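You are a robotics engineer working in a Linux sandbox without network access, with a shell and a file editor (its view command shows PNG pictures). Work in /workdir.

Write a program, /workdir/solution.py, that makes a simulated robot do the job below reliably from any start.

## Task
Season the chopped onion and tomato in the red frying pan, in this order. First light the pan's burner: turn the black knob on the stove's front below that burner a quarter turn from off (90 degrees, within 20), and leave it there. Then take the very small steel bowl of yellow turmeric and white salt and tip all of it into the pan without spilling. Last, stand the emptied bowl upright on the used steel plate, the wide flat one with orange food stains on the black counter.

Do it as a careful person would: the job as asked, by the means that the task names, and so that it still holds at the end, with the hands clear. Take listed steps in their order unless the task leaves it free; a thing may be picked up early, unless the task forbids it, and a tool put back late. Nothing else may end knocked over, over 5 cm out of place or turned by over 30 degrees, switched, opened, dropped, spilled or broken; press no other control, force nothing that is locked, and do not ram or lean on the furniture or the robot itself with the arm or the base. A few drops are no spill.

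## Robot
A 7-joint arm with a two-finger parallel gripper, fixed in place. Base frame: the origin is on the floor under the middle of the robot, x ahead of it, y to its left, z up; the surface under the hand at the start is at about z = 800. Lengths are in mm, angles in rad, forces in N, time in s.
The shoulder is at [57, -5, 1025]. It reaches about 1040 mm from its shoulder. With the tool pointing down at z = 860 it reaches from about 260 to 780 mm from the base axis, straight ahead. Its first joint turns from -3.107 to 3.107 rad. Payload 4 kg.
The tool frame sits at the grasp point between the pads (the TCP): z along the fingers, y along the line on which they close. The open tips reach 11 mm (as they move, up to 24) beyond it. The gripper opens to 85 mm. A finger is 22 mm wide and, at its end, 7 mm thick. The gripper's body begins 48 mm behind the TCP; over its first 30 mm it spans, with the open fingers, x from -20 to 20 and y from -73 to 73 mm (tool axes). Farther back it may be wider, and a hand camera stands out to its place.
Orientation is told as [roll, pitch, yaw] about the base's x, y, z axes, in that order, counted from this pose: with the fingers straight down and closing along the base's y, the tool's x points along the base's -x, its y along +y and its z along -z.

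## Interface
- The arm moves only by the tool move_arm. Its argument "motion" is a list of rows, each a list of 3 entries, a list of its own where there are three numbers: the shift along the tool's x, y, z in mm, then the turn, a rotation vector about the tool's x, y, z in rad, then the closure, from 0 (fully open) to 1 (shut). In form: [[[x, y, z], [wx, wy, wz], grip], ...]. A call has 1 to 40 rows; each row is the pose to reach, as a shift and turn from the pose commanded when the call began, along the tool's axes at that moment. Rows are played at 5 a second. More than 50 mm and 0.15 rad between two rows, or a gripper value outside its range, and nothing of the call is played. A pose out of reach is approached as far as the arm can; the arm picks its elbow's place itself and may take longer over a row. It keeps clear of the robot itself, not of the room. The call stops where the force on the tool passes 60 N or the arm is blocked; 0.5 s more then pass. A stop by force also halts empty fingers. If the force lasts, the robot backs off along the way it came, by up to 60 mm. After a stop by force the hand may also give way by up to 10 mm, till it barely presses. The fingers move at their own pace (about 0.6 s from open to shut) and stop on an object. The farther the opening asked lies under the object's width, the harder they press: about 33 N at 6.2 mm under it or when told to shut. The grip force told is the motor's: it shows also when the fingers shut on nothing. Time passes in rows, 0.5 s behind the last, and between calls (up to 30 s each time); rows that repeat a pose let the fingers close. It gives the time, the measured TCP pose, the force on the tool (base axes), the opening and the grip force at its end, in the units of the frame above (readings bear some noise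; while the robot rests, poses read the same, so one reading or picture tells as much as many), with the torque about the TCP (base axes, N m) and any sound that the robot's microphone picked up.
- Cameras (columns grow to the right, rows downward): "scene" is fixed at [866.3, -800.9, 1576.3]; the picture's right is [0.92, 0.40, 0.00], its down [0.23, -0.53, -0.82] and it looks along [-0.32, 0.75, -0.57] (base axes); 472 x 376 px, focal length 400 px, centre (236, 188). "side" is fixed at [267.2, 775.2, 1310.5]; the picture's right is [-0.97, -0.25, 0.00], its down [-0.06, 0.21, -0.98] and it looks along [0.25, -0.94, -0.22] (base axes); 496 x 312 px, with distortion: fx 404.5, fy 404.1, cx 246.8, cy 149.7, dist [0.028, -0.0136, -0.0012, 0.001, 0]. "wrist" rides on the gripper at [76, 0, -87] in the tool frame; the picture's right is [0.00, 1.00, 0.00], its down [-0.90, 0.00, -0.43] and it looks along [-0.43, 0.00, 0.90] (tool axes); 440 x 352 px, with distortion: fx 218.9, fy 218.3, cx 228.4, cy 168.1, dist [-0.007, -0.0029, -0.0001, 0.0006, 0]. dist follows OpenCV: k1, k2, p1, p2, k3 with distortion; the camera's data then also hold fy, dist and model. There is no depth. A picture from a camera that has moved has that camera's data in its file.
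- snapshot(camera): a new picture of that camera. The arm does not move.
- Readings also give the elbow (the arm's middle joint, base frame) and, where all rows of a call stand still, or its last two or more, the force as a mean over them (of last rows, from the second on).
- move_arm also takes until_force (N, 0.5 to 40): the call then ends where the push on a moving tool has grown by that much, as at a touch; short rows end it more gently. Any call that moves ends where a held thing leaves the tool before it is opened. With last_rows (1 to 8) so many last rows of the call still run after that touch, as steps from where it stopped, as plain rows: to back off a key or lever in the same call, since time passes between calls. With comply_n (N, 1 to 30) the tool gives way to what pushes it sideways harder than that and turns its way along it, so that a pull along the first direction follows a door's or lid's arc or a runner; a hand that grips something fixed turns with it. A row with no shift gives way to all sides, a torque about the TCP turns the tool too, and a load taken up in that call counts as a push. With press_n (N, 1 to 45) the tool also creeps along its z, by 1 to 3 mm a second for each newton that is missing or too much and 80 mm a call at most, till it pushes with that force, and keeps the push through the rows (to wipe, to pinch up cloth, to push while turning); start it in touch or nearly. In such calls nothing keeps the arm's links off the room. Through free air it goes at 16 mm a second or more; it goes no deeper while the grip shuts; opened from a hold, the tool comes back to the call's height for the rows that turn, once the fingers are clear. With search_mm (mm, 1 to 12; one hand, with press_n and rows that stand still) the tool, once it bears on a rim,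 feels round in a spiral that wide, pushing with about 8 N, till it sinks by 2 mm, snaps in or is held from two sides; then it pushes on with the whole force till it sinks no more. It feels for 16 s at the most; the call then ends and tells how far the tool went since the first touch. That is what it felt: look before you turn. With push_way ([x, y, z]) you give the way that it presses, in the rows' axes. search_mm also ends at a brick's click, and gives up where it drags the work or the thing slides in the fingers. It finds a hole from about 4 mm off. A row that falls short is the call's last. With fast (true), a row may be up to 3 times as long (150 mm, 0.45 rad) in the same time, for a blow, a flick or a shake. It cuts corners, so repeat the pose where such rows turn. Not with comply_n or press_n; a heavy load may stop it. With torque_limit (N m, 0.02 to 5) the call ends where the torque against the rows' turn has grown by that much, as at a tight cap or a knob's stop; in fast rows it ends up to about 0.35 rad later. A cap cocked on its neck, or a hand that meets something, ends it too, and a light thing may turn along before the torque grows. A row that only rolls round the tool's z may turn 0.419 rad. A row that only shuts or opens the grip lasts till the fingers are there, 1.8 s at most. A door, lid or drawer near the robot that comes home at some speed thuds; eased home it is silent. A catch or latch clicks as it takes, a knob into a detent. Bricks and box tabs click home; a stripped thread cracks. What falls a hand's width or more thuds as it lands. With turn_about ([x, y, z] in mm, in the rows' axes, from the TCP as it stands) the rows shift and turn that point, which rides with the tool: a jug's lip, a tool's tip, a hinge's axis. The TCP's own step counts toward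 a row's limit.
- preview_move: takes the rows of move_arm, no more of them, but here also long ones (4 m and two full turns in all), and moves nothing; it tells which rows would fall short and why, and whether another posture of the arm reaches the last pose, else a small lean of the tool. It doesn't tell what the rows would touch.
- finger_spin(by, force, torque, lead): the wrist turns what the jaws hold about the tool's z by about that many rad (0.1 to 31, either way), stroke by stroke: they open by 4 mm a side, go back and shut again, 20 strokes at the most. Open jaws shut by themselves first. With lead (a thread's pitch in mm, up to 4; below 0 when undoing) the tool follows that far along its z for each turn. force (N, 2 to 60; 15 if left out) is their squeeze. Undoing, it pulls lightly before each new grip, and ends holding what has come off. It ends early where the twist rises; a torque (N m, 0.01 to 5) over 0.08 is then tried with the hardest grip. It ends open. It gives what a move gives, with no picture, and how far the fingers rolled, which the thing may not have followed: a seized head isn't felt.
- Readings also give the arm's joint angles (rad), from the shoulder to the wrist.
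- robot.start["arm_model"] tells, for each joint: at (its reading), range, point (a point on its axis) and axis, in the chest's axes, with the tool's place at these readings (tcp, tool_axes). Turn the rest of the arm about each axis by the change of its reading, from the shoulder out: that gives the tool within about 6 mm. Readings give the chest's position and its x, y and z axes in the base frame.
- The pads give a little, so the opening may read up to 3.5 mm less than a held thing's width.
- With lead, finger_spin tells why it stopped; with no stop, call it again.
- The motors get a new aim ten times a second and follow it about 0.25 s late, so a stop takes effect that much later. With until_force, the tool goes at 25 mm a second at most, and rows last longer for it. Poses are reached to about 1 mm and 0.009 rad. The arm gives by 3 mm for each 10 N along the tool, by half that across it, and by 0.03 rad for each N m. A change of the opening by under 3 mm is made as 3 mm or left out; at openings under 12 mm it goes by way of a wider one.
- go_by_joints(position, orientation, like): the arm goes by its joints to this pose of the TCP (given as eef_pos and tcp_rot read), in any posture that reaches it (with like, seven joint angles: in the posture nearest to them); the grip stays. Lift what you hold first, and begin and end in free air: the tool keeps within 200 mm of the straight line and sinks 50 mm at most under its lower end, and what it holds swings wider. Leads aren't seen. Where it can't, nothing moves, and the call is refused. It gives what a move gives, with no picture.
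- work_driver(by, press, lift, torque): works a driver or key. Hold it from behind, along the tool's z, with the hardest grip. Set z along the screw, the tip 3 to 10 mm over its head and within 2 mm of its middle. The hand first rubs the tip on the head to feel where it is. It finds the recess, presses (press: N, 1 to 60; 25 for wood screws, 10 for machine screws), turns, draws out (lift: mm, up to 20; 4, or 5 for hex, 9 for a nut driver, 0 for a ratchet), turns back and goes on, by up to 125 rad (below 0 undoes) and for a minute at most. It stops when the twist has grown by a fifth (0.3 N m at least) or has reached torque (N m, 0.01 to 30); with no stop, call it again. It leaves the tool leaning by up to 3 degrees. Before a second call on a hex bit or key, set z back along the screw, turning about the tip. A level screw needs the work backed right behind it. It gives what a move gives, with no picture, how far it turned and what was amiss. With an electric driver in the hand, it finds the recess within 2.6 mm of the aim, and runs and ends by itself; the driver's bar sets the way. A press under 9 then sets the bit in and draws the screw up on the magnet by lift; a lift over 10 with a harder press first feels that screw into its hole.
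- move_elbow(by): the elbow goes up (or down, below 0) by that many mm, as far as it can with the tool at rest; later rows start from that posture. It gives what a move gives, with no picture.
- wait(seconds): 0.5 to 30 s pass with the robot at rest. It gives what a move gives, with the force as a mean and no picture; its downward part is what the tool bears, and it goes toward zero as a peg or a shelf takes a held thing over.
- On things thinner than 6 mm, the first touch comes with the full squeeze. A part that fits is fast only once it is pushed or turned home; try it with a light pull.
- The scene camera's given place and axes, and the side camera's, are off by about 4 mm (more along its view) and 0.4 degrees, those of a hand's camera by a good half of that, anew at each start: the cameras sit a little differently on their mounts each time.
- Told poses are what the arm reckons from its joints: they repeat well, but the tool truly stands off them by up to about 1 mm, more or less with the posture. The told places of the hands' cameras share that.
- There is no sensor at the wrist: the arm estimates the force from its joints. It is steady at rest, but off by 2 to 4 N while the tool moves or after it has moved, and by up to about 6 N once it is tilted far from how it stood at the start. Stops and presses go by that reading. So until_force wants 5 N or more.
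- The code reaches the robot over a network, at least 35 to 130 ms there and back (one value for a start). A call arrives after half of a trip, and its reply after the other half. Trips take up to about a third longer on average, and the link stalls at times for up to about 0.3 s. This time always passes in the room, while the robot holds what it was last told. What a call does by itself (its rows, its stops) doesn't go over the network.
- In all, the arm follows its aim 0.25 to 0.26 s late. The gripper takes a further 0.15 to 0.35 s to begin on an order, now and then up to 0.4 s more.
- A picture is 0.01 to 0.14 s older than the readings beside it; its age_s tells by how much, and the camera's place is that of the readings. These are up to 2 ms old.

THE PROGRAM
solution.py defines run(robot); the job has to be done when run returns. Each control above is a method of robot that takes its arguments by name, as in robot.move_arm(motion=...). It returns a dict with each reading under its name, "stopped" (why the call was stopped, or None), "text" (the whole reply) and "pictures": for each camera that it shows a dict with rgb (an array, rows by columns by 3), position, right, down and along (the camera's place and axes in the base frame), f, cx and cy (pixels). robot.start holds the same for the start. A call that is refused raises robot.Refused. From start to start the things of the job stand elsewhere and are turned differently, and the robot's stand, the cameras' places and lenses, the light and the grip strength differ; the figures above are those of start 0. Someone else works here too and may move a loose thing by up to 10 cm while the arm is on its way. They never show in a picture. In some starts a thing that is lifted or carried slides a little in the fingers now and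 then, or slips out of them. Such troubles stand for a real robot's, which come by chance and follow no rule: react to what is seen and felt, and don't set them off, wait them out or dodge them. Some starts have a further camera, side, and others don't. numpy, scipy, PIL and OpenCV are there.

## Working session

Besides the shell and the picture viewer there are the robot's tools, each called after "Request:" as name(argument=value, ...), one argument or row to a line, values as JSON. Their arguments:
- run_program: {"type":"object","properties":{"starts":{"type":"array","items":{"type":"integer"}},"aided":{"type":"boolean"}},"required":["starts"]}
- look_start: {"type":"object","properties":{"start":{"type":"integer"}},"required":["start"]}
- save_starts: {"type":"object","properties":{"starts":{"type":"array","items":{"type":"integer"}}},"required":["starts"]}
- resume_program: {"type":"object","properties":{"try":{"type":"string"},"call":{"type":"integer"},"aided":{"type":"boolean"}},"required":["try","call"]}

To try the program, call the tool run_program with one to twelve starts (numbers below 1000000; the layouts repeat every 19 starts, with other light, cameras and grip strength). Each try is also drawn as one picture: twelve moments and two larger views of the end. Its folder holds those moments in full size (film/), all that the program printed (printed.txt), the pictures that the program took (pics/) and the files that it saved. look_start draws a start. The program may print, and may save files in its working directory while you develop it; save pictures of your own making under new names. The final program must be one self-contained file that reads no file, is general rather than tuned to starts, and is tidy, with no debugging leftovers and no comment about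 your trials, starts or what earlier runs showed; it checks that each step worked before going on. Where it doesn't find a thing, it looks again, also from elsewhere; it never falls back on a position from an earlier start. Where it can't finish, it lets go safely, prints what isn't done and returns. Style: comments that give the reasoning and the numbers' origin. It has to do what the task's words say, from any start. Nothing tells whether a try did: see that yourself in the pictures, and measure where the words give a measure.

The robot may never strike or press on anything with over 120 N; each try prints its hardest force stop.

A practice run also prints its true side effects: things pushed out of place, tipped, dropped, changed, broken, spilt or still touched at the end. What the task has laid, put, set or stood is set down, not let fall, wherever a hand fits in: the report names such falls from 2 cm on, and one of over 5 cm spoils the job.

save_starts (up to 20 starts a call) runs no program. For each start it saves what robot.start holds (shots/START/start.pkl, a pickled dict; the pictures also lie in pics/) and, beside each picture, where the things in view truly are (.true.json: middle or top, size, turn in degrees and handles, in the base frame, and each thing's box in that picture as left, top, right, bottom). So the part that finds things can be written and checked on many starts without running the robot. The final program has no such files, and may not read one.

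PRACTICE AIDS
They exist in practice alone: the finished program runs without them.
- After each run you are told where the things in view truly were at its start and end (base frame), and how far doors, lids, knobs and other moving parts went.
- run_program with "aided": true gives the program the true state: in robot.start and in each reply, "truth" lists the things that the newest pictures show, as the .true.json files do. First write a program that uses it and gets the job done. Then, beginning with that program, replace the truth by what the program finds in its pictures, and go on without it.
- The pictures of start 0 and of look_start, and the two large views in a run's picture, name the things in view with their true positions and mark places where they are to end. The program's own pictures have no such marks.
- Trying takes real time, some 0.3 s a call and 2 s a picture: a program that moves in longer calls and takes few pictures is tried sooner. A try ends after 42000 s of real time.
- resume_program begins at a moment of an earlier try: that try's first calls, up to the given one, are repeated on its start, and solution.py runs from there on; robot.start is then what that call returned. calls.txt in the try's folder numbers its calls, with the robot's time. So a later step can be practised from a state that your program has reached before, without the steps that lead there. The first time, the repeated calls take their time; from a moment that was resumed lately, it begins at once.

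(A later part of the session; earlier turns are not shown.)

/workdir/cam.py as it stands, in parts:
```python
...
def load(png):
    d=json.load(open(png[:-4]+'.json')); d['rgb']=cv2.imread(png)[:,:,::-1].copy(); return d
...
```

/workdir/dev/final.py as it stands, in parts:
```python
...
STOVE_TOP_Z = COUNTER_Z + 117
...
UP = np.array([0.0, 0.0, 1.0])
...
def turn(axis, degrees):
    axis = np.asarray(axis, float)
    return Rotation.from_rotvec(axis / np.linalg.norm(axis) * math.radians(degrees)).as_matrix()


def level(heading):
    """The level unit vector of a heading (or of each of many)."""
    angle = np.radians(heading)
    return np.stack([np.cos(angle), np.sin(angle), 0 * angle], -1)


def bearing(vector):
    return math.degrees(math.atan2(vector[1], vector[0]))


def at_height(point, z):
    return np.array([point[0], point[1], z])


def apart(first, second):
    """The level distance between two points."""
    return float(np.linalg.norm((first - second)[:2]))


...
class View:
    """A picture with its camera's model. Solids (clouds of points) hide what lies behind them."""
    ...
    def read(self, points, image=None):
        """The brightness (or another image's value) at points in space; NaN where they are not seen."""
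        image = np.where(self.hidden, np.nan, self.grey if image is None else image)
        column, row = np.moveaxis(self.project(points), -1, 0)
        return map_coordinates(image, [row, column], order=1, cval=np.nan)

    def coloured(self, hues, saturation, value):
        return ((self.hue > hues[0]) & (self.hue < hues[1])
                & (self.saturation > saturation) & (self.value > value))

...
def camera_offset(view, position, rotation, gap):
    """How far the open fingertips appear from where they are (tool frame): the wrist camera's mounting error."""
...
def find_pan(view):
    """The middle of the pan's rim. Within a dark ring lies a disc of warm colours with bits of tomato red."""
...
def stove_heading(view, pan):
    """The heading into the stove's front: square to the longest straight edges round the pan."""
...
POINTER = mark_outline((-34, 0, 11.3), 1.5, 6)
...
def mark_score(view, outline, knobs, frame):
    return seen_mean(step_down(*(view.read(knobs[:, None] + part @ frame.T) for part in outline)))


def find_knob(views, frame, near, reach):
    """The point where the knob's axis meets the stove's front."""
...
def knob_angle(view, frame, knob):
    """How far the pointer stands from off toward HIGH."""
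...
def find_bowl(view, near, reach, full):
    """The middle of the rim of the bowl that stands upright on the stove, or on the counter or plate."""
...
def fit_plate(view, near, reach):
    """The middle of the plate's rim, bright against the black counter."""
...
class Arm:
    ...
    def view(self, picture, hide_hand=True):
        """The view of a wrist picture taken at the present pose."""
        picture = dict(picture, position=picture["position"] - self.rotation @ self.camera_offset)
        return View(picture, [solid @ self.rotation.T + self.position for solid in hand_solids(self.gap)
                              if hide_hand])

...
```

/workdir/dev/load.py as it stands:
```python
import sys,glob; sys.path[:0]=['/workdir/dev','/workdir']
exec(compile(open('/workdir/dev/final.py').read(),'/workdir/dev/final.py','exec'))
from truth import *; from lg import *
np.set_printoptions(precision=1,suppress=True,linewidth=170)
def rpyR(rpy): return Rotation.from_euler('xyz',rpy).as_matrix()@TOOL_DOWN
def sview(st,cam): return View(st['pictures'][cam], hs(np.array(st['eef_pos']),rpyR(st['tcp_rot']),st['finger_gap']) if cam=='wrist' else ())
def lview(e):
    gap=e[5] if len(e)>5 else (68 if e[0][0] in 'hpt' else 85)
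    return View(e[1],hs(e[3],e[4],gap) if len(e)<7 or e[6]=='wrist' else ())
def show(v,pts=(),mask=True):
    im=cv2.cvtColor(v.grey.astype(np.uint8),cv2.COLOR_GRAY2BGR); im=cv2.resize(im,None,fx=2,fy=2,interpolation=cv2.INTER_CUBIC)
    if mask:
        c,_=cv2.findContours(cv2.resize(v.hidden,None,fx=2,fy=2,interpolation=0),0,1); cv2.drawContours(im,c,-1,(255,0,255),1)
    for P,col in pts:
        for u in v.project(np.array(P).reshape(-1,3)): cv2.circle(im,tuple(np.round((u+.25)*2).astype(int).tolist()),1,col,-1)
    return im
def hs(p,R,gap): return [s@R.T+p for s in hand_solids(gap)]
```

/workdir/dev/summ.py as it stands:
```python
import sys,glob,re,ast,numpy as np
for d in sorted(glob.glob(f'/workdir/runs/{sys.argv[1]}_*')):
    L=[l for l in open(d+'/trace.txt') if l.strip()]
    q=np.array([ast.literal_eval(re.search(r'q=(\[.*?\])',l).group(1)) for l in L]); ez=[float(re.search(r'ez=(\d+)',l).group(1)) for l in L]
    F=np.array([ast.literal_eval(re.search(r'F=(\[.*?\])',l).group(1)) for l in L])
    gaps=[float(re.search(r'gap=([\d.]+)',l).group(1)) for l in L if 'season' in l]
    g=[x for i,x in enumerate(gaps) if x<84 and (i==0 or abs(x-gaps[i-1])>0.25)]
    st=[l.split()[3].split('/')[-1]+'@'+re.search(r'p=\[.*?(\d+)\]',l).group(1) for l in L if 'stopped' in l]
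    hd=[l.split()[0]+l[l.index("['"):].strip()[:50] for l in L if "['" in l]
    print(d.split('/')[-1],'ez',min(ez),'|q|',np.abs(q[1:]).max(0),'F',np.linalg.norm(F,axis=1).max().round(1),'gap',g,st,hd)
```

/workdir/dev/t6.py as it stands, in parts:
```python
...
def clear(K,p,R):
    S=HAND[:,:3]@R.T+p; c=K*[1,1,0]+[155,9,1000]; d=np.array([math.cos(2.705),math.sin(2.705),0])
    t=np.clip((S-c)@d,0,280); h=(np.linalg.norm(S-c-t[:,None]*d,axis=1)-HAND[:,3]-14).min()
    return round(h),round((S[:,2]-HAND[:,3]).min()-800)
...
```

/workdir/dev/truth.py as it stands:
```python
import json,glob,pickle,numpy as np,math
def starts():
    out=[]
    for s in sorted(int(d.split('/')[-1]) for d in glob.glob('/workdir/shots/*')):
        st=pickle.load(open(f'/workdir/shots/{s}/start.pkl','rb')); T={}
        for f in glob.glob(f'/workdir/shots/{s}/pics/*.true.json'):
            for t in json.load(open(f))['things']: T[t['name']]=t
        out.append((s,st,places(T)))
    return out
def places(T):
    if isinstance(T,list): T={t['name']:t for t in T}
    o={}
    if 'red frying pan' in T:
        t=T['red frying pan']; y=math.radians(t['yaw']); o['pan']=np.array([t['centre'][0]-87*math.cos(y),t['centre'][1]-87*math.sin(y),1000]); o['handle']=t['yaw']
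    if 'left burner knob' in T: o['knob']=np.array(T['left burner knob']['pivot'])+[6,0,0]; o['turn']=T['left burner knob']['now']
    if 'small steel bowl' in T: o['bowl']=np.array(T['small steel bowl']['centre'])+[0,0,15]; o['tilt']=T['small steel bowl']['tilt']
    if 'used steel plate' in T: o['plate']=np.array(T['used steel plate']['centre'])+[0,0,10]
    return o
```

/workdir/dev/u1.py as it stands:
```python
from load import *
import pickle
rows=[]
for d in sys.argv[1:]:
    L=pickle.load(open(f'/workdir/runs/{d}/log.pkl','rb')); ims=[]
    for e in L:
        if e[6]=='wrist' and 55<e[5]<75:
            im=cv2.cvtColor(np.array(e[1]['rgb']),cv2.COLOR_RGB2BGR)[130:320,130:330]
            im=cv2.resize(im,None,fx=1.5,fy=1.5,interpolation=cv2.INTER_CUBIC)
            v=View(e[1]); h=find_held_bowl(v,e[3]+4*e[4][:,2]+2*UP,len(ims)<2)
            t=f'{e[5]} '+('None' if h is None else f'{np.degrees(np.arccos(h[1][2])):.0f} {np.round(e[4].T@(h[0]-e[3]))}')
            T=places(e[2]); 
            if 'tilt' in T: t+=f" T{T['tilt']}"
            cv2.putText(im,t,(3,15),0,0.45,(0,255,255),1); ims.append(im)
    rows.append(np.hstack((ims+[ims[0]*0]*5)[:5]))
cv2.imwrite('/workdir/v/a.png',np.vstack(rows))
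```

Request:
run_program(
  starts=[2001,31337,48213,70655,123456,250008,399119,512730,640441,777002,888853,999904],
)

```text
start 2001: the program ran to its end; ended at 118 s after 57 calls; force stops 0; side effects: none; picture: runs/026_start2001/film.png
truly, at the start (base frame, mm): left burner knob middle [607.0, 0.0, 868.0], turned to 0.0 degrees (shut 0.0, open 180.0); small steel bowl middle [671.0, -116.0, 933.0], turned -90.0 degrees; red frying pan middle [699.0, 46.0, 978.0], turned 155.0 degrees; used steel plate middle [304.0, -342.0, 811.0], turned 103.0 degrees; wooden spatula middle [350.0, 71.0, 804.0], turned -90.0 degrees
truly, at the end (base frame, mm): left burner knob middle [607.0, 0.0, 868.0], turned to 86.5 degrees (shut 0.0, open 180.0); small steel bowl middle [307.0, -343.0, 819.0], turned -86.0 degrees; red frying pan middle [699.0, 46.0, 978.0], turned 155.0 degrees; used steel plate middle [304.0, -342.0, 811.0], turned 103.0 degrees; serving spoon middle [520.0, -250.0, 811.0], turned 86.0 degrees; sponge middle [510.0, -550.0, 816.0]; right burner knob middle [607.0, -344.0, 868.0], turned to 0.0 degrees (shut 0.0, open 180.0)
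truly, parts that move: left burner knob turns from 0 (shut) to 180 (open) degrees: 0 at the start, 0 to 86.5 on the way, 86.5 at the end; right burner knob turns from 0 (shut) to 180 (open) degrees: 0 at the start, 0 to 0 on the way, 0 at the end
Done: lighting the burner.
Done: tipping the spices into the pan.
Done: standing the bowl on the plate.

start 31337: the program ran to its end; ended at 124 s after 57 calls; force stops 0; side effects: none; picture: runs/026_start31337/film.png
truly, at the start (base frame, mm): left burner knob middle [607.0, 0.0, 868.0], turned to 0.0 degrees (shut 0.0, open 180.0); small steel bowl middle [671.0, -116.0, 933.0], turned -90.0 degrees; red frying pan middle [699.0, 46.0, 978.0], turned 155.0 degrees; used steel plate middle [304.0, -342.0, 811.0], turned 103.0 degrees; wooden spatula middle [350.0, 71.0, 804.0], turned -90.0 degrees
truly, at the end (base frame, mm): left burner knob middle [607.0, 0.0, 868.0], turned to 86.7 degrees (shut 0.0, open 180.0); small steel bowl middle [303.0, -342.0, 819.0], turned -80.0 degrees; red frying pan middle [699.0, 46.0, 978.0], turned 155.0 degrees; used steel plate middle [304.0, -342.0, 811.0], turned 103.0 degrees; serving spoon middle [520.0, -250.0, 811.0], turned 86.0 degrees; sponge middle [510.0, -550.0, 816.0]; right burner knob middle [607.0, -344.0, 868.0], turned to 0.0 degrees (shut 0.0, open 180.0)
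truly, parts that move: left burner knob turns from 0 (shut) to 180 (open) degrees: 0 at the start, 0 to 86.7 on the way, 86.7 at the end; right burner knob turns from 0 (shut) to 180 (open) degrees: 0 at the start, 0 to 0 on the way, 0 at the end
Done: lighting the burner.
Done: tipping the spices into the pan.
Done: standing the bowl on the plate.

start 48213: the program ran to its end; ended at 121 s after 57 calls; force stops 0; side effects: none; picture: runs/026_start48213/film.png
truly, at the start (base frame, mm): left burner knob middle [607.0, 0.0, 868.0], turned to 0.0 degrees (shut 0.0, open 180.0); small steel bowl middle [671.0, -116.0, 933.0], turned -90.0 degrees; red frying pan middle [699.0, 46.0, 978.0], turned 155.0 degrees; used steel plate middle [286.0, -227.0, 811.0], turned -91.0 degrees
truly, at the end (base frame, mm): left burner knob middle [607.0, 0.0, 868.0], turned to 86.6 degrees (shut 0.0, open 180.0); small steel bowl middle [289.0, -228.0, 819.0], turned -60.0 degrees; red frying pan middle [699.0, 46.0, 978.0], turned 155.0 degrees; used steel plate middle [286.0, -227.0, 811.0], turned -91.0 degrees; serving spoon middle [520.0, -250.0, 811.0], turned 86.0 degrees; right burner knob middle [607.0, -344.0, 868.0], turned to 0.0 degrees (shut 0.0, open 180.0); wooden spatula middle [350.0, 71.0, 804.0], turned -90.0 degrees; sponge middle [510.0, -550.0, 816.0]
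truly, parts that move: left burner knob turns from 0 (shut) to 180 (open) degrees: 0 at the start, 0 to 86.6 on the way, 86.6 at the end; right burner knob turns from 0 (shut) to 180 (open) degrees: 0 at the start, 0 to 0 on the way, 0 at the end
Done: lighting the burner.
Done: tipping the spices into the pan.
Done: standing the bowl on the plate.

start 70655: the program ran to its end; ended at 120 s after 57 calls; force stops 0; side effects: none; picture: runs/026_start70655/film.png
truly, at the start (base frame, mm): left burner knob middle [607.0, 50.0, 868.0], turned to 0.0 degrees (shut 0.0, open 180.0); small steel bowl middle [671.0, -66.0, 933.0], turned -90.0 degrees; red frying pan middle [699.0, 96.0, 978.0], turned 155.0 degrees; used steel plate middle [332.0, -191.0, 811.0], turned 93.0 degrees
truly, at the end (base frame, mm): left burner knob middle [607.0, 50.0, 868.0], turned to 87.0 degrees (shut 0.0, open 180.0); small steel bowl middle [331.0, -190.0, 819.0], turned -50.0 degrees; red frying pan middle [699.0, 96.0, 978.0], turned 155.0 degrees; used steel plate middle [332.0, -191.0, 811.0], turned 93.0 degrees; serving spoon middle [520.0, -200.0, 811.0], turned 86.0 degrees; right burner knob middle [607.0, -294.0, 868.0], turned to 0.0 degrees (shut 0.0, open 180.0); sponge middle [510.0, -500.0, 816.0]; wooden spatula middle [350.0, 121.0, 804.0], turned -90.0 degrees
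truly, parts that move: left burner knob turns from 0 (shut) to 180 (open) degrees: 0 at the start, 0 to 87 on the way, 87 at the end; right burner knob turns from 0 (shut) to 180 (open) degrees: 0 at the start, 0 to 0 on the way, 0 at the end
Done: lighting the burner.
Done: tipping the spices into the pan.
Done: standing the bowl on the plate.

start 123456: the program ran to its end; ended at 124 s after 57 calls; force stops 0; side effects: none; picture: runs/026_start123456/film.png
truly, at the start (base frame, mm): left burner knob middle [607.0, 50.0, 868.0], turned to 0.0 degrees (shut 0.0, open 180.0); small steel bowl middle [671.0, -66.0, 933.0], turned -90.0 degrees; red frying pan middle [699.0, 96.0, 978.0], turned 155.0 degrees; used steel plate middle [332.0, -191.0, 811.0], turned 93.0 degrees; wooden spatula middle [350.0, 121.0, 804.0], turned -90.0 degrees
truly, at the end (base frame, mm): left burner knob middle [607.0, 50.0, 868.0], turned to 87.0 degrees (shut 0.0, open 180.0); small steel bowl middle [331.0, -188.0, 819.0], turned -49.0 degrees; red frying pan middle [699.0, 96.0, 978.0], turned 155.0 degrees; used steel plate middle [332.0, -191.0, 811.0], turned 93.0 degrees; serving spoon middle [520.0, -200.0, 811.0], turned 86.0 degrees; right burner knob middle [607.0, -294.0, 868.0], turned to 0.0 degrees (shut 0.0, open 180.0); sponge middle [510.0, -500.0, 816.0]; wooden spatula middle [350.0, 121.0, 804.0], turned -90.0 degrees
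truly, parts that move: left burner knob turns from 0 (shut) to 180 (open) degrees: 0 at the start, 0 to 87 on the way, 87 at the end; right burner knob turns from 0 (shut) to 180 (open) degrees: 0 at the start, 0 to 0 on the way, 0 at the end
Done: lighting the burner.
Done: tipping the spices into the pan.
Done: standing the bowl on the plate.

start 250008: the program ran to its end; ended at 121 s after 57 calls; force stops 0; side effects: none; picture: runs/026_start250008/film.png
truly, at the start (base frame, mm): left burner knob middle [607.0, 0.0, 868.0], turned to 0.0 degrees (shut 0.0, open 180.0); small steel bowl middle [671.0, -116.0, 933.0], turned -90.0 degrees; red frying pan middle [699.0, 46.0, 978.0], turned 155.0 degrees; used steel plate middle [304.0, -342.0, 811.0], turned 103.0 degrees
truly, at the end (base frame, mm): left burner knob middle [607.0, 0.0, 868.0], turned to 86.7 degrees (shut 0.0, open 180.0); small steel bowl middle [300.0, -348.0, 819.0], turned -84.0 degrees; red frying pan middle [699.0, 46.0, 978.0], turned 155.0 degrees; used steel plate middle [304.0, -342.0, 811.0], turned 103.0 degrees; serving spoon middle [520.0, -250.0, 811.0], turned 86.0 degrees; sponge middle [510.0, -550.0, 816.0]; right burner knob middle [607.0, -344.0, 868.0], turned to 0.0 degrees (shut 0.0, open 180.0)
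truly, parts that move: left burner knob turns from 0 (shut) to 180 (open) degrees: 0 at the start, 0 to 86.7 on the way, 86.7 at the end; right burner knob turns from 0 (shut) to 180 (open) degrees: 0 at the start, 0 to 0 on the way, 0 at the end
Done: lighting the burner.
Done: tipping the spices into the pan.
Done: standing the bowl on the plate.

start 399119: the program ran to its end; ended at 123 s after 59 calls; force stops 0; side effects: none; picture: runs/026_start399119/film.png
truly, at the start (base frame, mm): left burner knob middle [607.0, 0.0, 868.0], turned to 0.0 degrees (shut 0.0, open 180.0); small steel bowl middle [671.0, -116.0, 933.0], turned -90.0 degrees; red frying pan middle [699.0, 46.0, 978.0], turned 155.0 degrees; used steel plate middle [301.0, -378.0, 811.0], turned -171.0 degrees
truly, at the end (base frame, mm): left burner knob middle [607.0, 0.0, 868.0], turned to 86.6 degrees (shut 0.0, open 180.0); small steel bowl middle [300.0, -378.0, 819.0], turned -92.0 degrees; red frying pan middle [699.0, 46.0, 978.0], turned 155.0 degrees; used steel plate middle [301.0, -378.0, 811.0], turned -171.0 degrees; sponge middle [510.0, -550.0, 816.0]; serving spoon middle [520.0, -250.0, 811.0], turned 86.0 degrees; right burner knob middle [607.0, -344.0, 868.0], turned to 0.0 degrees (shut 0.0, open 180.0)
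truly, parts that move: left burner knob turns from 0 (shut) to 180 (open) degrees: 0 at the start, 0 to 86.6 on the way, 86.6 at the end; right burner knob turns from 0 (shut) to 180 (open) degrees: 0 at the start, 0 to 0 on the way, 0 at the end
Done: lighting the burner.
Done: tipping the spices into the pan.
Done: standing the bowl on the plate.

start 512730: the program ran to its end; ended at 119 s after 57 calls; force stops 0; side effects: none; picture: runs/026_start512730/film.png
truly, at the start (base frame, mm): left burner knob middle [607.0, -50.0, 868.0], turned to 0.0 degrees (shut 0.0, open 180.0); small steel bowl middle [671.0, -166.0, 933.0], turned -90.0 degrees; red frying pan middle [699.0, -4.0, 978.0], turned 155.0 degrees; used steel plate middle [306.0, -378.0, 811.0], turned -17.0 degrees
truly, at the end (base frame, mm): left burner knob middle [607.0, -50.0, 868.0], turned to 86.8 degrees (shut 0.0, open 180.0); small steel bowl middle [309.0, -384.0, 819.0], turned -100.0 degrees; red frying pan middle [699.0, -4.0, 978.0], turned 155.0 degrees; used steel plate middle [306.0, -378.0, 811.0], turned -17.0 degrees; serving spoon middle [520.0, -300.0, 811.0], turned 86.0 degrees; sponge middle [510.0, -600.0, 816.0]; right burner knob middle [607.0, -394.0, 868.0], turned to 0.0 degrees (shut 0.0, open 180.0)
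truly, parts that move: left burner knob turns from 0 (shut) to 180 (open) degrees: 0 at the start, 0 to 86.8 on the way, 86.8 at the end; right burner knob turns from 0 (shut) to 180 (open) degrees: 0 at the start, 0 to 0 on the way, 0 at the end
Done: lighting the burner.
Done: tipping the spices into the pan.
Done: standing the bowl on the plate.

start 640441: the program ran to its end; ended at 120 s after 57 calls; force stops 0; side effects: none; picture: runs/026_start640441/film.png
truly, at the start (base frame, mm): left burner knob middle [607.0, -50.0, 868.0], turned to 0.0 degrees (shut 0.0, open 180.0); small steel bowl middle [671.0, -166.0, 933.0], turned -90.0 degrees; red frying pan middle [699.0, -4.0, 978.0], turned 155.0 degrees; used steel plate middle [322.0, -462.0, 811.0], turned 87.0 degrees; wooden spatula middle [350.0, 21.0, 804.0], turned -90.0 degrees
truly, at the end (base frame, mm): left burner knob middle [607.0, -50.0, 868.0], turned to 87.1 degrees (shut 0.0, open 180.0); small steel bowl middle [322.0, -458.0, 819.0], turned -107.0 degrees; red frying pan middle [699.0, -4.0, 978.0], turned 155.0 degrees; used steel plate middle [322.0, -462.0, 811.0], turned 87.0 degrees; sponge middle [510.0, -600.0, 816.0]; right burner knob middle [607.0, -394.0, 868.0], turned to 0.0 degrees (shut 0.0, open 180.0); serving spoon middle [520.0, -300.0, 811.0], turned 86.0 degrees
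truly, parts that move: left burner knob turns from 0 (shut) to 180 (open) degrees: 0 at the start, 0 to 87.1 on the way, 87.1 at the end; right burner knob turns from 0 (shut) to 180 (open) degrees: 0 at the start, 0 to 0 on the way, 0 at the end
Done: lighting the burner.
Done: tipping the spices into the pan.
Done: standing the bowl on the plate.

start 777002: the program ran to its end; ended at 125 s after 58 calls; force stops 0; side effects: none; picture: runs/026_start777002/film.png
truly, at the start (base frame, mm): left burner knob middle [607.0, 50.0, 868.0], turned to 0.0 degrees (shut 0.0, open 180.0); small steel bowl middle [671.0, -66.0, 933.0], turned -90.0 degrees; red frying pan middle [699.0, 96.0, 978.0], turned 155.0 degrees; used steel plate middle [318.0, -188.0, 811.0], turned 91.0 degrees
truly, at the end (base frame, mm): left burner knob middle [607.0, 50.0, 868.0], turned to 86.9 degrees (shut 0.0, open 180.0); small steel bowl middle [317.0, -186.0, 819.0], turned -45.0 degrees; red frying pan middle [699.0, 96.0, 978.0], turned 155.0 degrees; used steel plate middle [318.0, -188.0, 811.0], turned 91.0 degrees; serving spoon middle [520.0, -200.0, 811.0], turned 86.0 degrees; right burner knob middle [607.0, -294.0, 868.0], turned to 0.0 degrees (shut 0.0, open 180.0); sponge middle [510.0, -500.0, 816.0]; wooden spatula middle [350.0, 121.0, 804.0], turned -90.0 degrees
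truly, parts that move: left burner knob turns from 0 (shut) to 180 (open) degrees: 0 at the start, 0 to 86.9 on the way, 86.9 at the end; right burner knob turns from 0 (shut) to 180 (open) degrees: 0 at the start, 0 to 0 on the way, 0 at the end
Done: lighting the burner.
Done: tipping the spices into the pan.
Done: standing the bowl on the plate.

start 888853: the program ran to its end; ended at 125 s after 58 calls; force stops 0; side effects: none; picture: runs/026_start888853/film.png
truly, at the start (base frame, mm): left burner knob middle [607.0, 50.0, 868.0], turned to 0.0 degrees (shut 0.0, open 180.0); small steel bowl middle [671.0, -66.0, 933.0], turned -90.0 degrees; red frying pan middle [699.0, 96.0, 978.0], turned 155.0 degrees; used steel plate middle [303.0, -252.0, 811.0], turned -78.0 degrees
truly, at the end (base frame, mm): left burner knob middle [607.0, 50.0, 868.0], turned to 86.8 degrees (shut 0.0, open 180.0); small steel bowl middle [296.0, -251.0, 819.0], turned -47.0 degrees; red frying pan middle [699.0, 96.0, 978.0], turned 155.0 degrees; used steel plate middle [303.0, -252.0, 811.0], turned -78.0 degrees; serving spoon middle [520.0, -200.0, 811.0], turned 86.0 degrees; right burner knob middle [607.0, -294.0, 868.0], turned to 0.0 degrees (shut 0.0, open 180.0); sponge middle [510.0, -500.0, 816.0]; wooden spatula middle [350.0, 121.0, 804.0], turned -90.0 degrees
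truly, parts that move: left burner knob turns from 0 (shut) to 180 (open) degrees: 0 at the start, 0 to 86.8 on the way, 86.8 at the end; right burner knob turns from 0 (shut) to 180 (open) degrees: 0 at the start, 0 to 0 on the way, 0 at the end
Done: lighting the burner.
Done: tipping the spices into the pan.
Done: standing the bowl on the plate.

start 999904: the program ran to its end; ended at 127 s after 57 calls; force stops 0; side effects: none; picture: runs/026_start999904/film.png
truly, at the start (base frame, mm): left burner knob middle [607.0, 0.0, 868.0], turned to 0.0 degrees (shut 0.0, open 180.0); small steel bowl middle [671.0, -116.0, 933.0], turned -90.0 degrees; red frying pan middle [699.0, 46.0, 978.0], turned 155.0 degrees; used steel plate middle [286.0, -227.0, 811.0], turned -91.0 degrees
truly, at the end (base frame, mm): left burner knob middle [607.0, 0.0, 868.0], turned to 86.5 degrees (shut 0.0, open 180.0); small steel bowl middle [286.0, -225.0, 819.0], turned -52.0 degrees; red frying pan middle [699.0, 46.0, 978.0], turned 155.0 degrees; used steel plate middle [286.0, -227.0, 811.0], turned -91.0 degrees; serving spoon middle [520.0, -250.0, 811.0], turned 86.0 degrees; right burner knob middle [607.0, -344.0, 868.0], turned to 0.0 degrees (shut 0.0, open 180.0); wooden spatula middle [350.0, 71.0, 804.0], turned -90.0 degrees; sponge middle [510.0, -550.0, 816.0]
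truly, parts that move: left burner knob turns from 0 (shut) to 180 (open) degrees: 0 at the start, 0 to 86.5 on the way, 86.5 at the end; right burner knob turns from 0 (shut) to 180 (open) degrees: 0 at the start, 0 to 0 on the way, 0 at the end; right vessel cupboard door turns from 0 (shut) to 108 (open) degrees: 0 at the start, 0 to 0 on the way, 0 at the end
Done: lighting the burner.
Done: tipping the spices into the pan.
Done: standing the bowl on the plate.
```

```bash
cd /workdir && python3 dev/summ.py 026; sed -E 's/ez=[0-9]+//' runs/026_start399119/trace.txt | sed -n '18,34p' | cut -c1-190; cp dev/final.py dev/old/final_v2.py; cat > dev/ends.py <<'E'
import sys,glob,cv2,numpy as np
ims=[]
for d in sorted(glob.glob(f'/workdir/runs/{sys.argv[1]}_*')):
    f=cv2.imread(d+'/film.png'); a=cv2.resize(f[600:,690:1230],(324,240)); b=cv2.resize(cv2.imread(sorted(glob.glob(d+'/film/*.png'))[-1]),(300,240))
    im=np.hstack([b,a]); cv2.putText(im,d.split('_')[-1],(5,15),0,0.5,(0,255,255),1); ims.append(im)
while len(ims)%3: ims.append(ims[0]*0)
cv2.imwrite('/workdir/v/a.png',np.vstack([np.hstack(ims[i:i+3]) for i in range(0,len(ims),3)]))
E
python3 dev/ends.py 026
```

```text
026_start123456 ez 1181.0 |q| [1.87 1.19 1.26 2.45 2.46 1.75 2.51] F 5.0 gap [68.9] ['set_down@836'] []
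026_start2001 ez 1180.0 |q| [2.07 1.2  0.98 2.46 2.34 1.77 2.52] F 9.6 gap [68.5] ['set_down@841'] []
026_start250008 ez 1180.0 |q| [2.07 1.19 0.99 2.46 2.35 1.76 2.52] F 8.9 gap [68.4, 67.6, 66.4, 65.6, 65.2] ['set_down@836'] []
026_start31337 ez 1180.0 |q| [2.05 1.2  1.   2.47 2.35 1.74 2.48] F 3.8 gap [68.3, 68.0, 67.7] ['set_down@836'] []
026_start399119 ez 1181.0 |q| [2.08 1.19 0.98 2.46 2.34 1.77 2.52] F 4.8 gap [68.9, 68.4] ['set_down@834'] []
026_start48213 ez 1181.0 |q| [1.85 1.19 0.97 2.46 2.33 1.76 2.52] F 8.7 gap [68.4] ['set_down@835'] []
026_start512730 ez 1173.0 |q| [1.86 1.21 1.03 2.45 2.23 1.77 2.58] F 4.1 gap [68.5, 67.7, 67.3] ['set_down@837'] []
026_start640441 ez 1174.0 |q| [1.91 1.21 1.02 2.45 2.24 1.76 2.59] F 5.2 gap [68.8, 68.4, 68.0, 66.9] ['set_down@838'] []
026_start70655 ez 1182.0 |q| [1.87 1.19 1.24 2.44 2.47 1.75 2.52] F 9.8 gap [68.9] ['set_down@835'] []
026_start777002 ez 1184.0 |q| [1.76 1.19 1.18 2.44 2.47 1.74 2.51] F 5.2 gap [68.9] ['set_down@834'] []
026_start888853 ez 1183.0 |q| [2.05 1.19 1.27 2.44 2.47 1.74 2.51] F 7.9 gap [68.8, 68.5, 67.2, 65.6] ['set_down@837'] []
026_start999904 ez 1181.0 |q| [1.91 1.19 0.97 2.46 2.35 1.76 2.52] F 6.8 gap [68.7] ['set_down@835'] []
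24 50.0 go_by_joints light_burner/before_knob/travel p=[494, -51, 1054] q=[-0.99, -0.03, -0.65, 2.07, -0.58, 0.59, -2.22]  F=[-1.1, -0.9, -3.2] gap=85.3  
25 52.0 go_by_joints light_burner/before_knob/travel p=[474, -61, 1148] q=[-0.62, -0.11, -0.17, 1.82, -0.49, 1.0, -2.26]  F=[-0.6, 1.1, -3.3] gap=85.3  
28 56.6 go_by_joints season/take_bowl/spot_bowl/look_from_above/travel p=[528, -69, 1174] q=[-0.48, -0.02, -0.2, 1.64, -0.24, 0.96, -1.14]  F=[-2.1, -0.1, 0.6] gap=85.3  
29 60.8 go_by_joints season/take_bowl/spot_bowl/look_from_above/travel p=[581, -78, 1201] q=[-0.18, 0.05, -0.01, 1.52, -0.03, 0.91, 0.04]  F=[-0.2, 0.3, -1.6] gap=85.3  
31 63.5 move_arm season/take_bowl/close_in/move p=[620, -138, 1078] q=[-0.65, 0.38, -0.23, 1.48, -0.48, 0.94, 1.11]  F=[-0.7, -1.2, -0.3] gap=85.3  
33 65.9 move_arm season/take_bowl/close_in/move p=[634, -132, 977] q=[-1.13, 0.67, -0.78, 1.86, -1.02, 0.39, 1.94]  F=[0.9, 0.8, -1.6] gap=85.3  
35 68.5 move_arm season/take_bowl/close_in/move p=[669, -116, 947] q=[-1.06, 0.8, -0.84, 1.82, -1.06, 0.25, 2.01]  F=[-1.0, -0.5, -2.3] gap=85.3  
37 70.7 move_arm season/take_bowl/set_grip p=[669, -116, 947] q=[-1.07, 0.8, -0.84, 1.82, -1.06, 0.25, 2.01]  F=[-1.0, -0.5, -2.1] gap=68.9  
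38 73.2 move_arm season/take_bowl/move p=[658, -121, 978] q=[-1.07, 0.7, -0.79, 1.82, -1.02, 0.35, 1.92]  F=[-1.1, -0.1, -2.6] gap=68.9  
40 75.8 move_arm season/pour/move p=[658, -121, 1055] q=[-1.01, 0.52, -0.67, 1.72, -0.91, 0.55, 1.65]  F=[-1.4, 2.0, -2.7] gap=68.9  
42 79.5 move_arm season/pour/move p=[744, 22, 1055] q=[-0.55, 0.55, -0.56, 1.63, -0.86, 0.3, 1.36]  F=[0.6, -0.3, -0.6] gap=68.4  
43 88.1 move_arm season/pour p=[762, -14, 1140] q=[-0.43, 0.71, -0.15, 1.83, -2.33, 1.25, -0.02]  F=[1.8, 1.9, -1.6] gap=68.4  
44 90.5 move_arm season/pour p=[762, -13, 1140] q=[-0.43, 0.72, -0.15, 1.83, -2.34, 1.26, -0.01]  F=[-0.8, -0.6, -1.0] gap=68.4  
45 99.1 move_arm season/pour p=[744, 20, 1055] q=[-0.56, 0.55, -0.56, 1.62, -0.81, 0.31, 1.32]  F=[-0.2, 1.0, -1.8] gap=68.4  
47 102.6 move_arm season/stand_on_plate/move p=[570, -86, 1055] q=[-1.33, 0.39, -0.94, 2.0, -1.02, 0.51, 1.78]  F=[0.0, 0.1, -2.5] gap=68.4  
50 109.6 move_arm season/stand_on_plate/move p=[241, -393, 994] q=[-2.08, 0.69, -0.61, 1.65, -0.56, 1.27, 2.13]  F=[0.4, 1.0, -1.9] gap=68.4  
52 112.1 move_arm season/stand_on_plate/move p=[283, -383, 906] q=[-1.99, 0.84, -0.6, 1.77, -0.58, 1.01, 2.23]  F=[-0.5, -0.5, -0.5] gap=68.4  
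```

View /workdir/v/a.png

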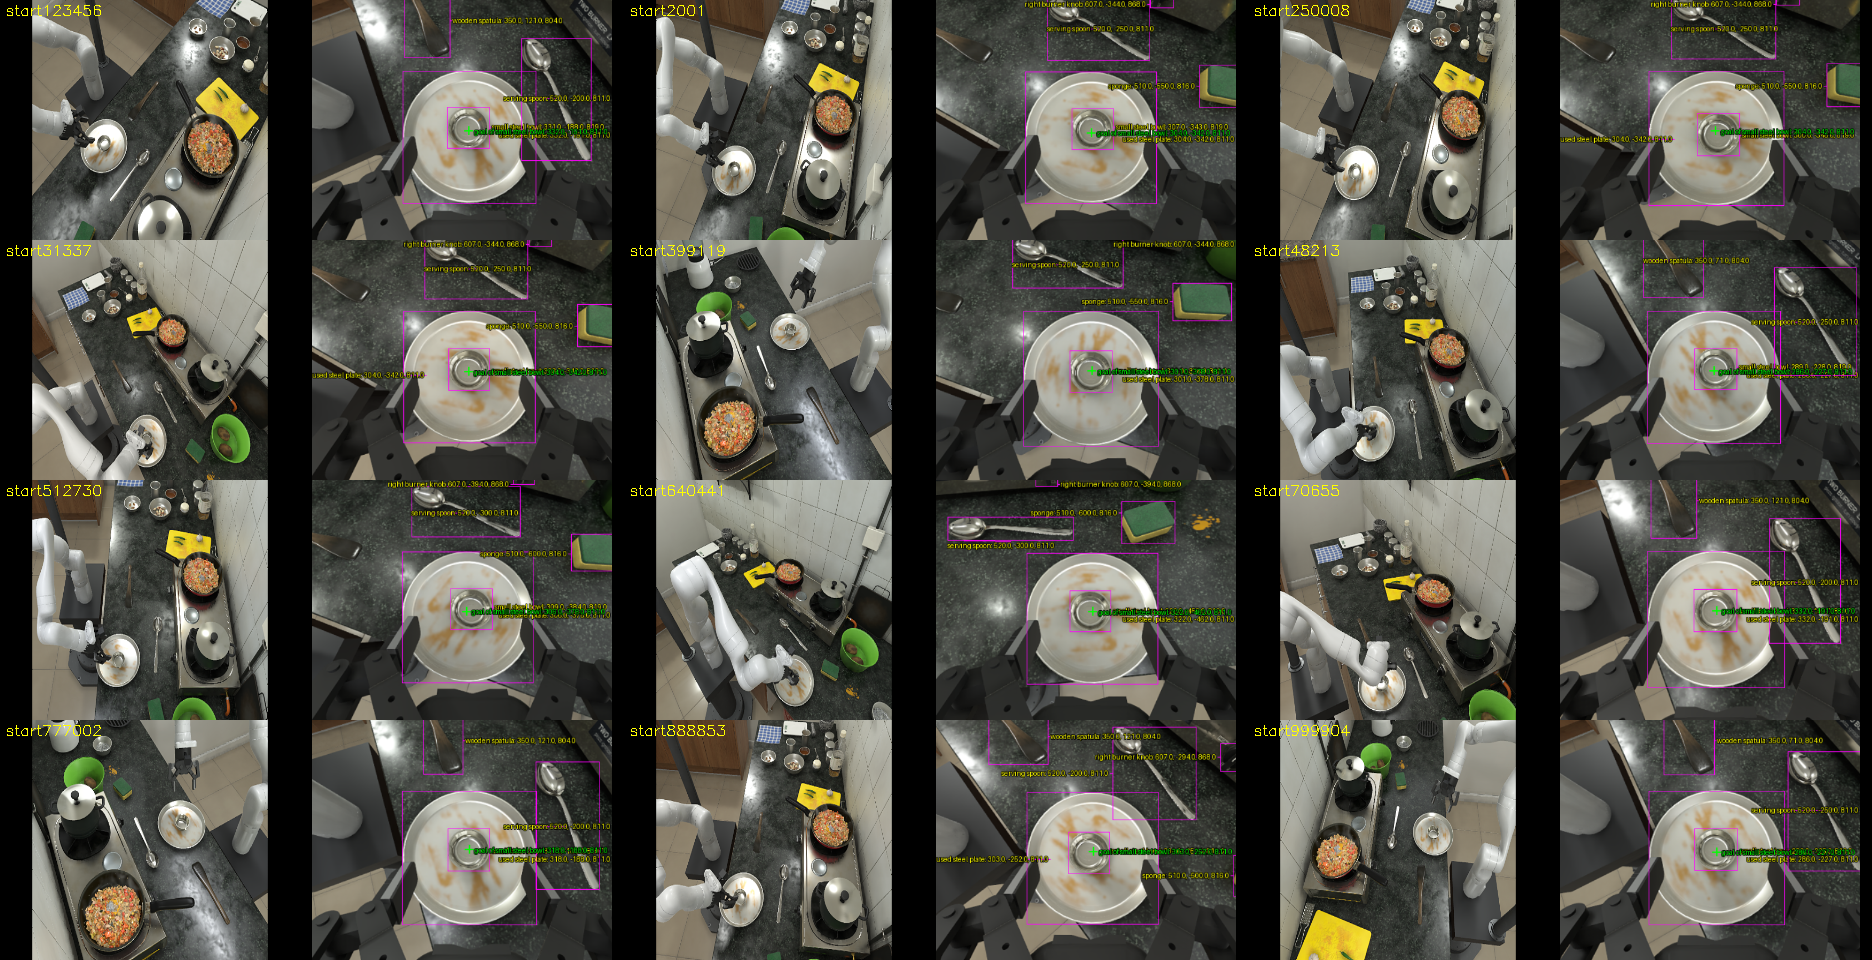

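```bash
cd /workdir/dev && python3 u1.py 026_start250008 026_start888853; for s in 250008 888853; do grep -E "season" ../runs/026_start$s/trace.txt | awk '{for(i=1;i<=NF;i++) if($i~/^gap=/) g=$i; printf "%s:%s ", $2, substr(g,5)}'; echo; done
```

```text
55.5:85.2 59.8:85.2 62.4:85.2 64.7:85.2 67.2:85.2 69.3:68.4 71.7:68.4 74.2:68.4 77.9:68.4 86.5:68.4 88.9:68.4 97.5:67.6 101.4:66.4 107.9:65.6 110.3:65.6 112.9:65.6 115.4:65.2 116.6:85.2 118.5:85.2 121.3:85.2 
59.1:85.1 63.5:85.1 65.9:85.1 68.2:85.1 70.8:85.1 73.0:68.8 75.4:68.8 78.0:68.8 81.9:68.5 90.5:68.5 92.9:68.5 101.6:67.2 105.0:67.2 111.1:65.6 113.5:65.6 116.2:65.6 118.7:65.6 119.8:85.1 121.6:85.1 124.6:85.1 
```

View /workdir/v/a.png

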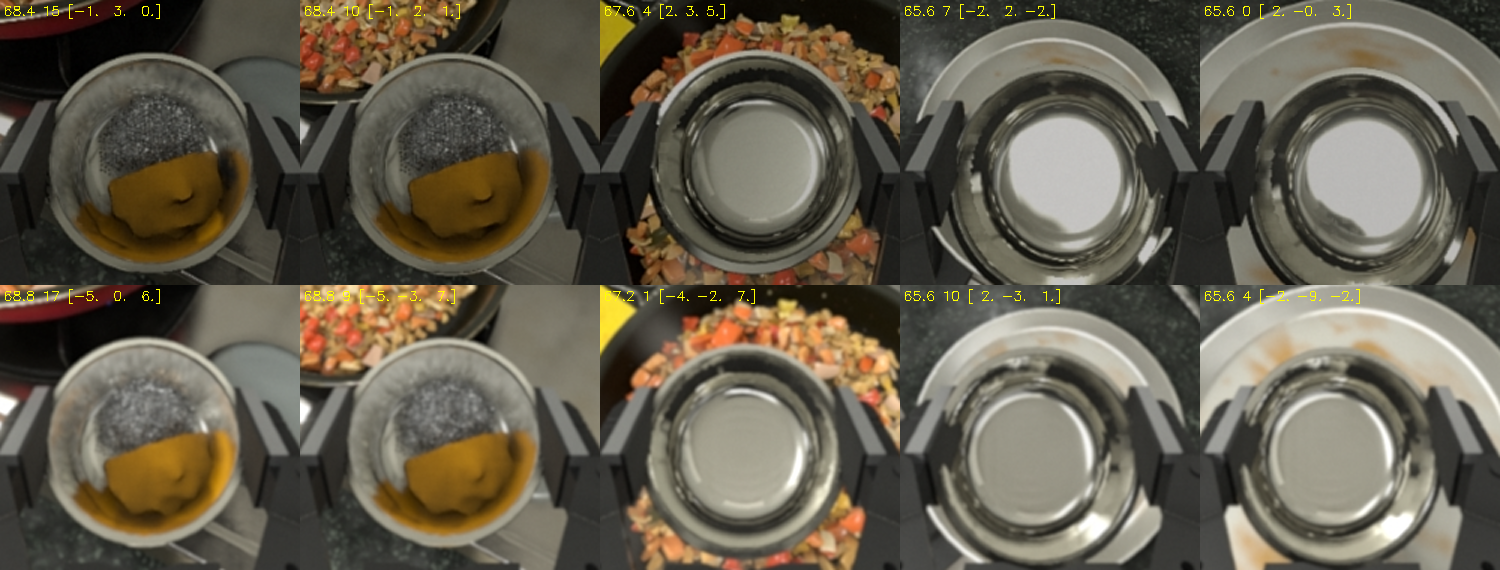

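```bash
cd /workdir && grep -n "" runs/026_start250008/calls.txt | sed -n '46,53p' | cut -c1-120; cat > solution.py <<'E'
import numpy as np
def run(robot):
    out=[]
    for i in range(12):
        s=np.sin(np.arange(1,41)/40*2*np.pi)
        r=robot.move_arm(motion=[[[float(40*x*0.82),float(60*x),float(-40*x*0.57)],[0,0,0],1] for x in s])
        t=[t for t in r.get('truth',[]) if t['name']=='small steel bowl']
        out.append(f"{r['time_s']:.0f}:{r['finger_gap']} T{t[0]['tilt']} {np.round(np.array(t[0]['centre'])+[0,0,15]-r['eef_pos']).astype(int).tolist()}")
        if r['stopped']: print(r['stopped']); break
    print(' | '.join(out))
E
```

```text
46:46 101.4 s move_arm
47:47 101.5 s snapshot
48:48 107.9 s move_arm
49:49 108.0 s snapshot
50:50 110.3 s move_arm
51:51 110.4 s snapshot
52:52 112.9 s move_arm
53:53 115.4 s move_arm
```

Request:
resume_program(
  try="026_start250008",
  call=48,
  aided=true,
)

```text
start 250008: the program ran to its end; ended at 211 s after 12 calls; force stops 0; side effects: spice cup is still touched; picture: runs/027_start250008/film.png
truly, at the start (base frame, mm): left burner knob middle [607.0, 0.0, 868.0], turned to 0.0 degrees (shut 0.0, open 180.0); small steel bowl middle [671.0, -116.0, 933.0], turned -90.0 degrees; red frying pan middle [699.0, 46.0, 978.0], turned 155.0 degrees; used steel plate middle [304.0, -342.0, 811.0], turned 103.0 degrees
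truly, at the end (base frame, mm): left burner knob middle [607.0, 0.0, 868.0], turned to 86.7 degrees (shut 0.0, open 180.0); small steel bowl middle [244.0, -372.0, 982.0], turned -79.0 degrees; red frying pan middle [699.0, 46.0, 978.0], turned 155.0 degrees; used steel plate middle [304.0, -342.0, 811.0], turned 103.0 degrees; sponge middle [510.0, -550.0, 816.0]; serving spoon middle [520.0, -250.0, 811.0], turned 86.0 degrees; right burner knob middle [607.0, -344.0, 868.0], turned to 0.0 degrees (shut 0.0, open 180.0)
truly, parts that move: left burner knob turns from 0 (shut) to 180 (open) degrees: 0 at the start, 0 to 86.7 on the way, 86.7 at the end; right burner knob turns from 0 (shut) to 180 (open) degrees: 0 at the start, 0 to 0 on the way, 0 at the end
116:65.2 T16 [-3, -5, 3] | 125:65.2 T16 [-3, -5, 3] | 134:65.2 T16 [-4, -5, 3] | 142:65.2 T16 [-4, -4, 3] | 151:65.2 T16 [-4, -5, 4] | 160:65.2 T16 [-4, -5, 3] | 168:65.2 T16 [-4, -4, 3] | 177:65.2 T16 [-4, -5, 3] | 185:65.2 T16 [-4, -5, 3] | 194:65.2 T16 [-4, -5, 3] | 203:65.2 T16 [-4, -5, 2] | 211:65.2 T16 [-3, -5, 3]
```

```bash
cd /workdir/dev && cat > u4.py <<'E'
import load
from load import *
import pickle,re,collections
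from multiprocessing import Pool
REC=[]
_search=load.search
def spy(score,points,spread):
    r=_search(score,points,spread); REC.append(r[1]); return r
load.search=spy
def one(d):
    L=pickle.load(open(f'{d}/log.pkl','rb')); o=collections.defaultdict(list)
    class A(Arm):
        def __init__(s): s.camera_offset=np.zeros(3)
    a=A()
    def V(e,hide=True):
        a.position,a.rotation,a.gap=e[3],e[4],e[5]; return a.view(e[1],hide)
    W=[e for e in L if e[6]=='wrist']
    pan=find_pan(V(W[0])); hd=stove_heading(V(W[0]),pan); fr=turn(UP,hd); o['panq'].append(REC[-1]); o['hd'].append(hd)
    a.camera_offset=camera_offset(View(W[1][1]),W[1][3],W[1][4],W[1][5]); o['off'].append(np.linalg.norm(a.camera_offset))
    k=at_height(pan-155*level(hd),868); vs=[V(e) for e in W[1:5]]; reach=130
    for i in range(3):
        kk=find_knob(vs[max(0,i-1):i+1],fr,k,reach); o[f'knobq{i}'].append(REC[-1])
        if kk is not None: k=kk; reach=15
    K=np.array([623 if k[0]<648 else 673, round(k[1]/50)*50, 868])
    for j in range(3): o['kerr'+'xyz'[j]].append(k[j]-K[j])
    for n,v in (('off',vs[2]),('on',vs[3])):
        o['ang'+n].append(knob_angle(v,fr,k))
        ang=o['ang'+n][-1]; ks=k+np.array([fr@(0,y,z) for y in (-1,0,1) for z in (-1,0,1)])
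        o['angq'+n].append(mark_score(v,POINTER@turn((-1,0,0),ang).T,ks,fr).mean())
        ac=level(bearing(pan-v.origin)+90); w=np.array([at_height(pan,STOVE_TOP_Z+z)+y*ac for y in range(-60,61) for z in range(45)])
        o['flame'+n].append(np.nansum(v.read(w,v.coloured((-160,-110),0.45,0.35))))
    B=K+(48,-116,80)
    for i,e in enumerate(W[5:9]):
        REC.clear(); b=find_bowl(V(e),B,300 if i==0 else 130,True); o[f'bowlq{i}'].append(max(REC)); o[f'bowlerr{i}'].append(np.linalg.norm(b-B))
    p=find_pan(V(W[10])); o['pan2'].append(np.nan if p is None else apart(p,K+(155.5,9.5,0)))
    H=[e for e in W if e[0].endswith('stand_on_plate/snapshot') or 'stands_on' in e[0]]
    if len(H)==3:
        pl=fit_plate(V(H[2]),at_height(H[2][3],820),130); o['plateq2'].append(REC[-1])
        for i in range(2):
            q=fit_plate(V(H[i]),pl,130); o[f'plateq{i}'].append(REC[-1]); o[f'plateerr{i}'].append(np.nan if q is None else apart(q,pl))
        REC.clear(); b=find_bowl(V(H[2]),pl,100,False); o['emptyq'].append(REC[-1]); o['emptyfalse'].append(REC[0])
    return dict(o)
if __name__=='__main__':
    R=Pool(4).map(one,sorted(glob.glob('/workdir/runs/02[3456]_*')))
    for k in R[0]:
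        x=np.array([v for r in R for v in r.get(k,[])],float); print(f'{k:11s} n={len(x)} nan={np.isnan(x).sum()} min {np.nanmin(x):.2f} med {np.nanmedian(x):.2f} max {np.nanmax(x):.2f}')
E
nproc; time OMP_NUM_THREADS=1 python3 u4.py
```

```text
2
panq        n=38 nan=0 min 0.60 med 0.75 max 0.84
hd          n=38 nan=0 min -0.45 med 0.05 max 0.42
off         n=38 nan=0 min 1.17 med 2.44 max 7.54
knobq0      n=38 nan=0 min 0.47 med 0.62 max 0.71
knobq1      n=38 nan=0 min 0.64 med 0.73 max 0.79
knobq2      n=38 nan=0 min 0.82 med 0.87 max 0.89
kerrx       n=38 nan=0 min -2.60 med -0.05 max 1.58
kerry       n=38 nan=0 min -2.80 med -0.22 max 0.91
kerrz       n=38 nan=0 min -2.48 med -0.20 max 0.85
angoff      n=38 nan=0 min 0.00 med 0.00 max 0.00
angqoff     n=38 nan=0 min 0.76 med 0.82 max 0.86
flameoff    n=38 nan=0 min 0.00 med 0.00 max 0.00
angon       n=38 nan=0 min 84.00 med 86.00 max 88.00
angqon      n=38 nan=0 min 0.79 med 0.87 max 0.93
flameon     n=38 nan=0 min 1114.72 med 1307.19 max 1536.81
bowlq0      n=38 nan=0 min 0.43 med 0.58 max 0.67
bowlerr0    n=38 nan=0 min 0.56 med 1.88 max 4.22
bowlq1      n=38 nan=0 min 0.46 med 0.60 max 0.73
bowlerr1    n=38 nan=0 min 0.35 med 1.50 max 3.04
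bowlq2      n=38 nan=0 min 0.63 med 0.70 max 0.73
bowlerr2    n=38 nan=0 min 0.48 med 1.52 max 3.10
bowlq3      n=38 nan=0 min 0.72 med 0.77 max 0.80
bowlerr3    n=38 nan=0 min 0.08 med 1.37 max 3.16
pan2        n=38 nan=0 min 0.51 med 1.62 max 5.35
plateq2     n=36 nan=0 min 0.89 med 0.96 max 0.98
plateq0     n=36 nan=0 min 0.88 med 0.96 max 0.99
plateerr0   n=36 nan=0 min 0.08 med 0.63 max 2.20
plateq1     n=36 nan=0 min 0.95 med 0.98 max 0.99
plateerr1   n=36 nan=0 min 0.04 med 0.50 max 1.44
emptyq      n=36 nan=0 min 0.48 med 0.57 max 0.66
emptyfalse  n=36 nan=0 min 0.17 med 0.20 max 0.30
real	1m30.168s
user	2m34.520s
sys	0m15.432s
```

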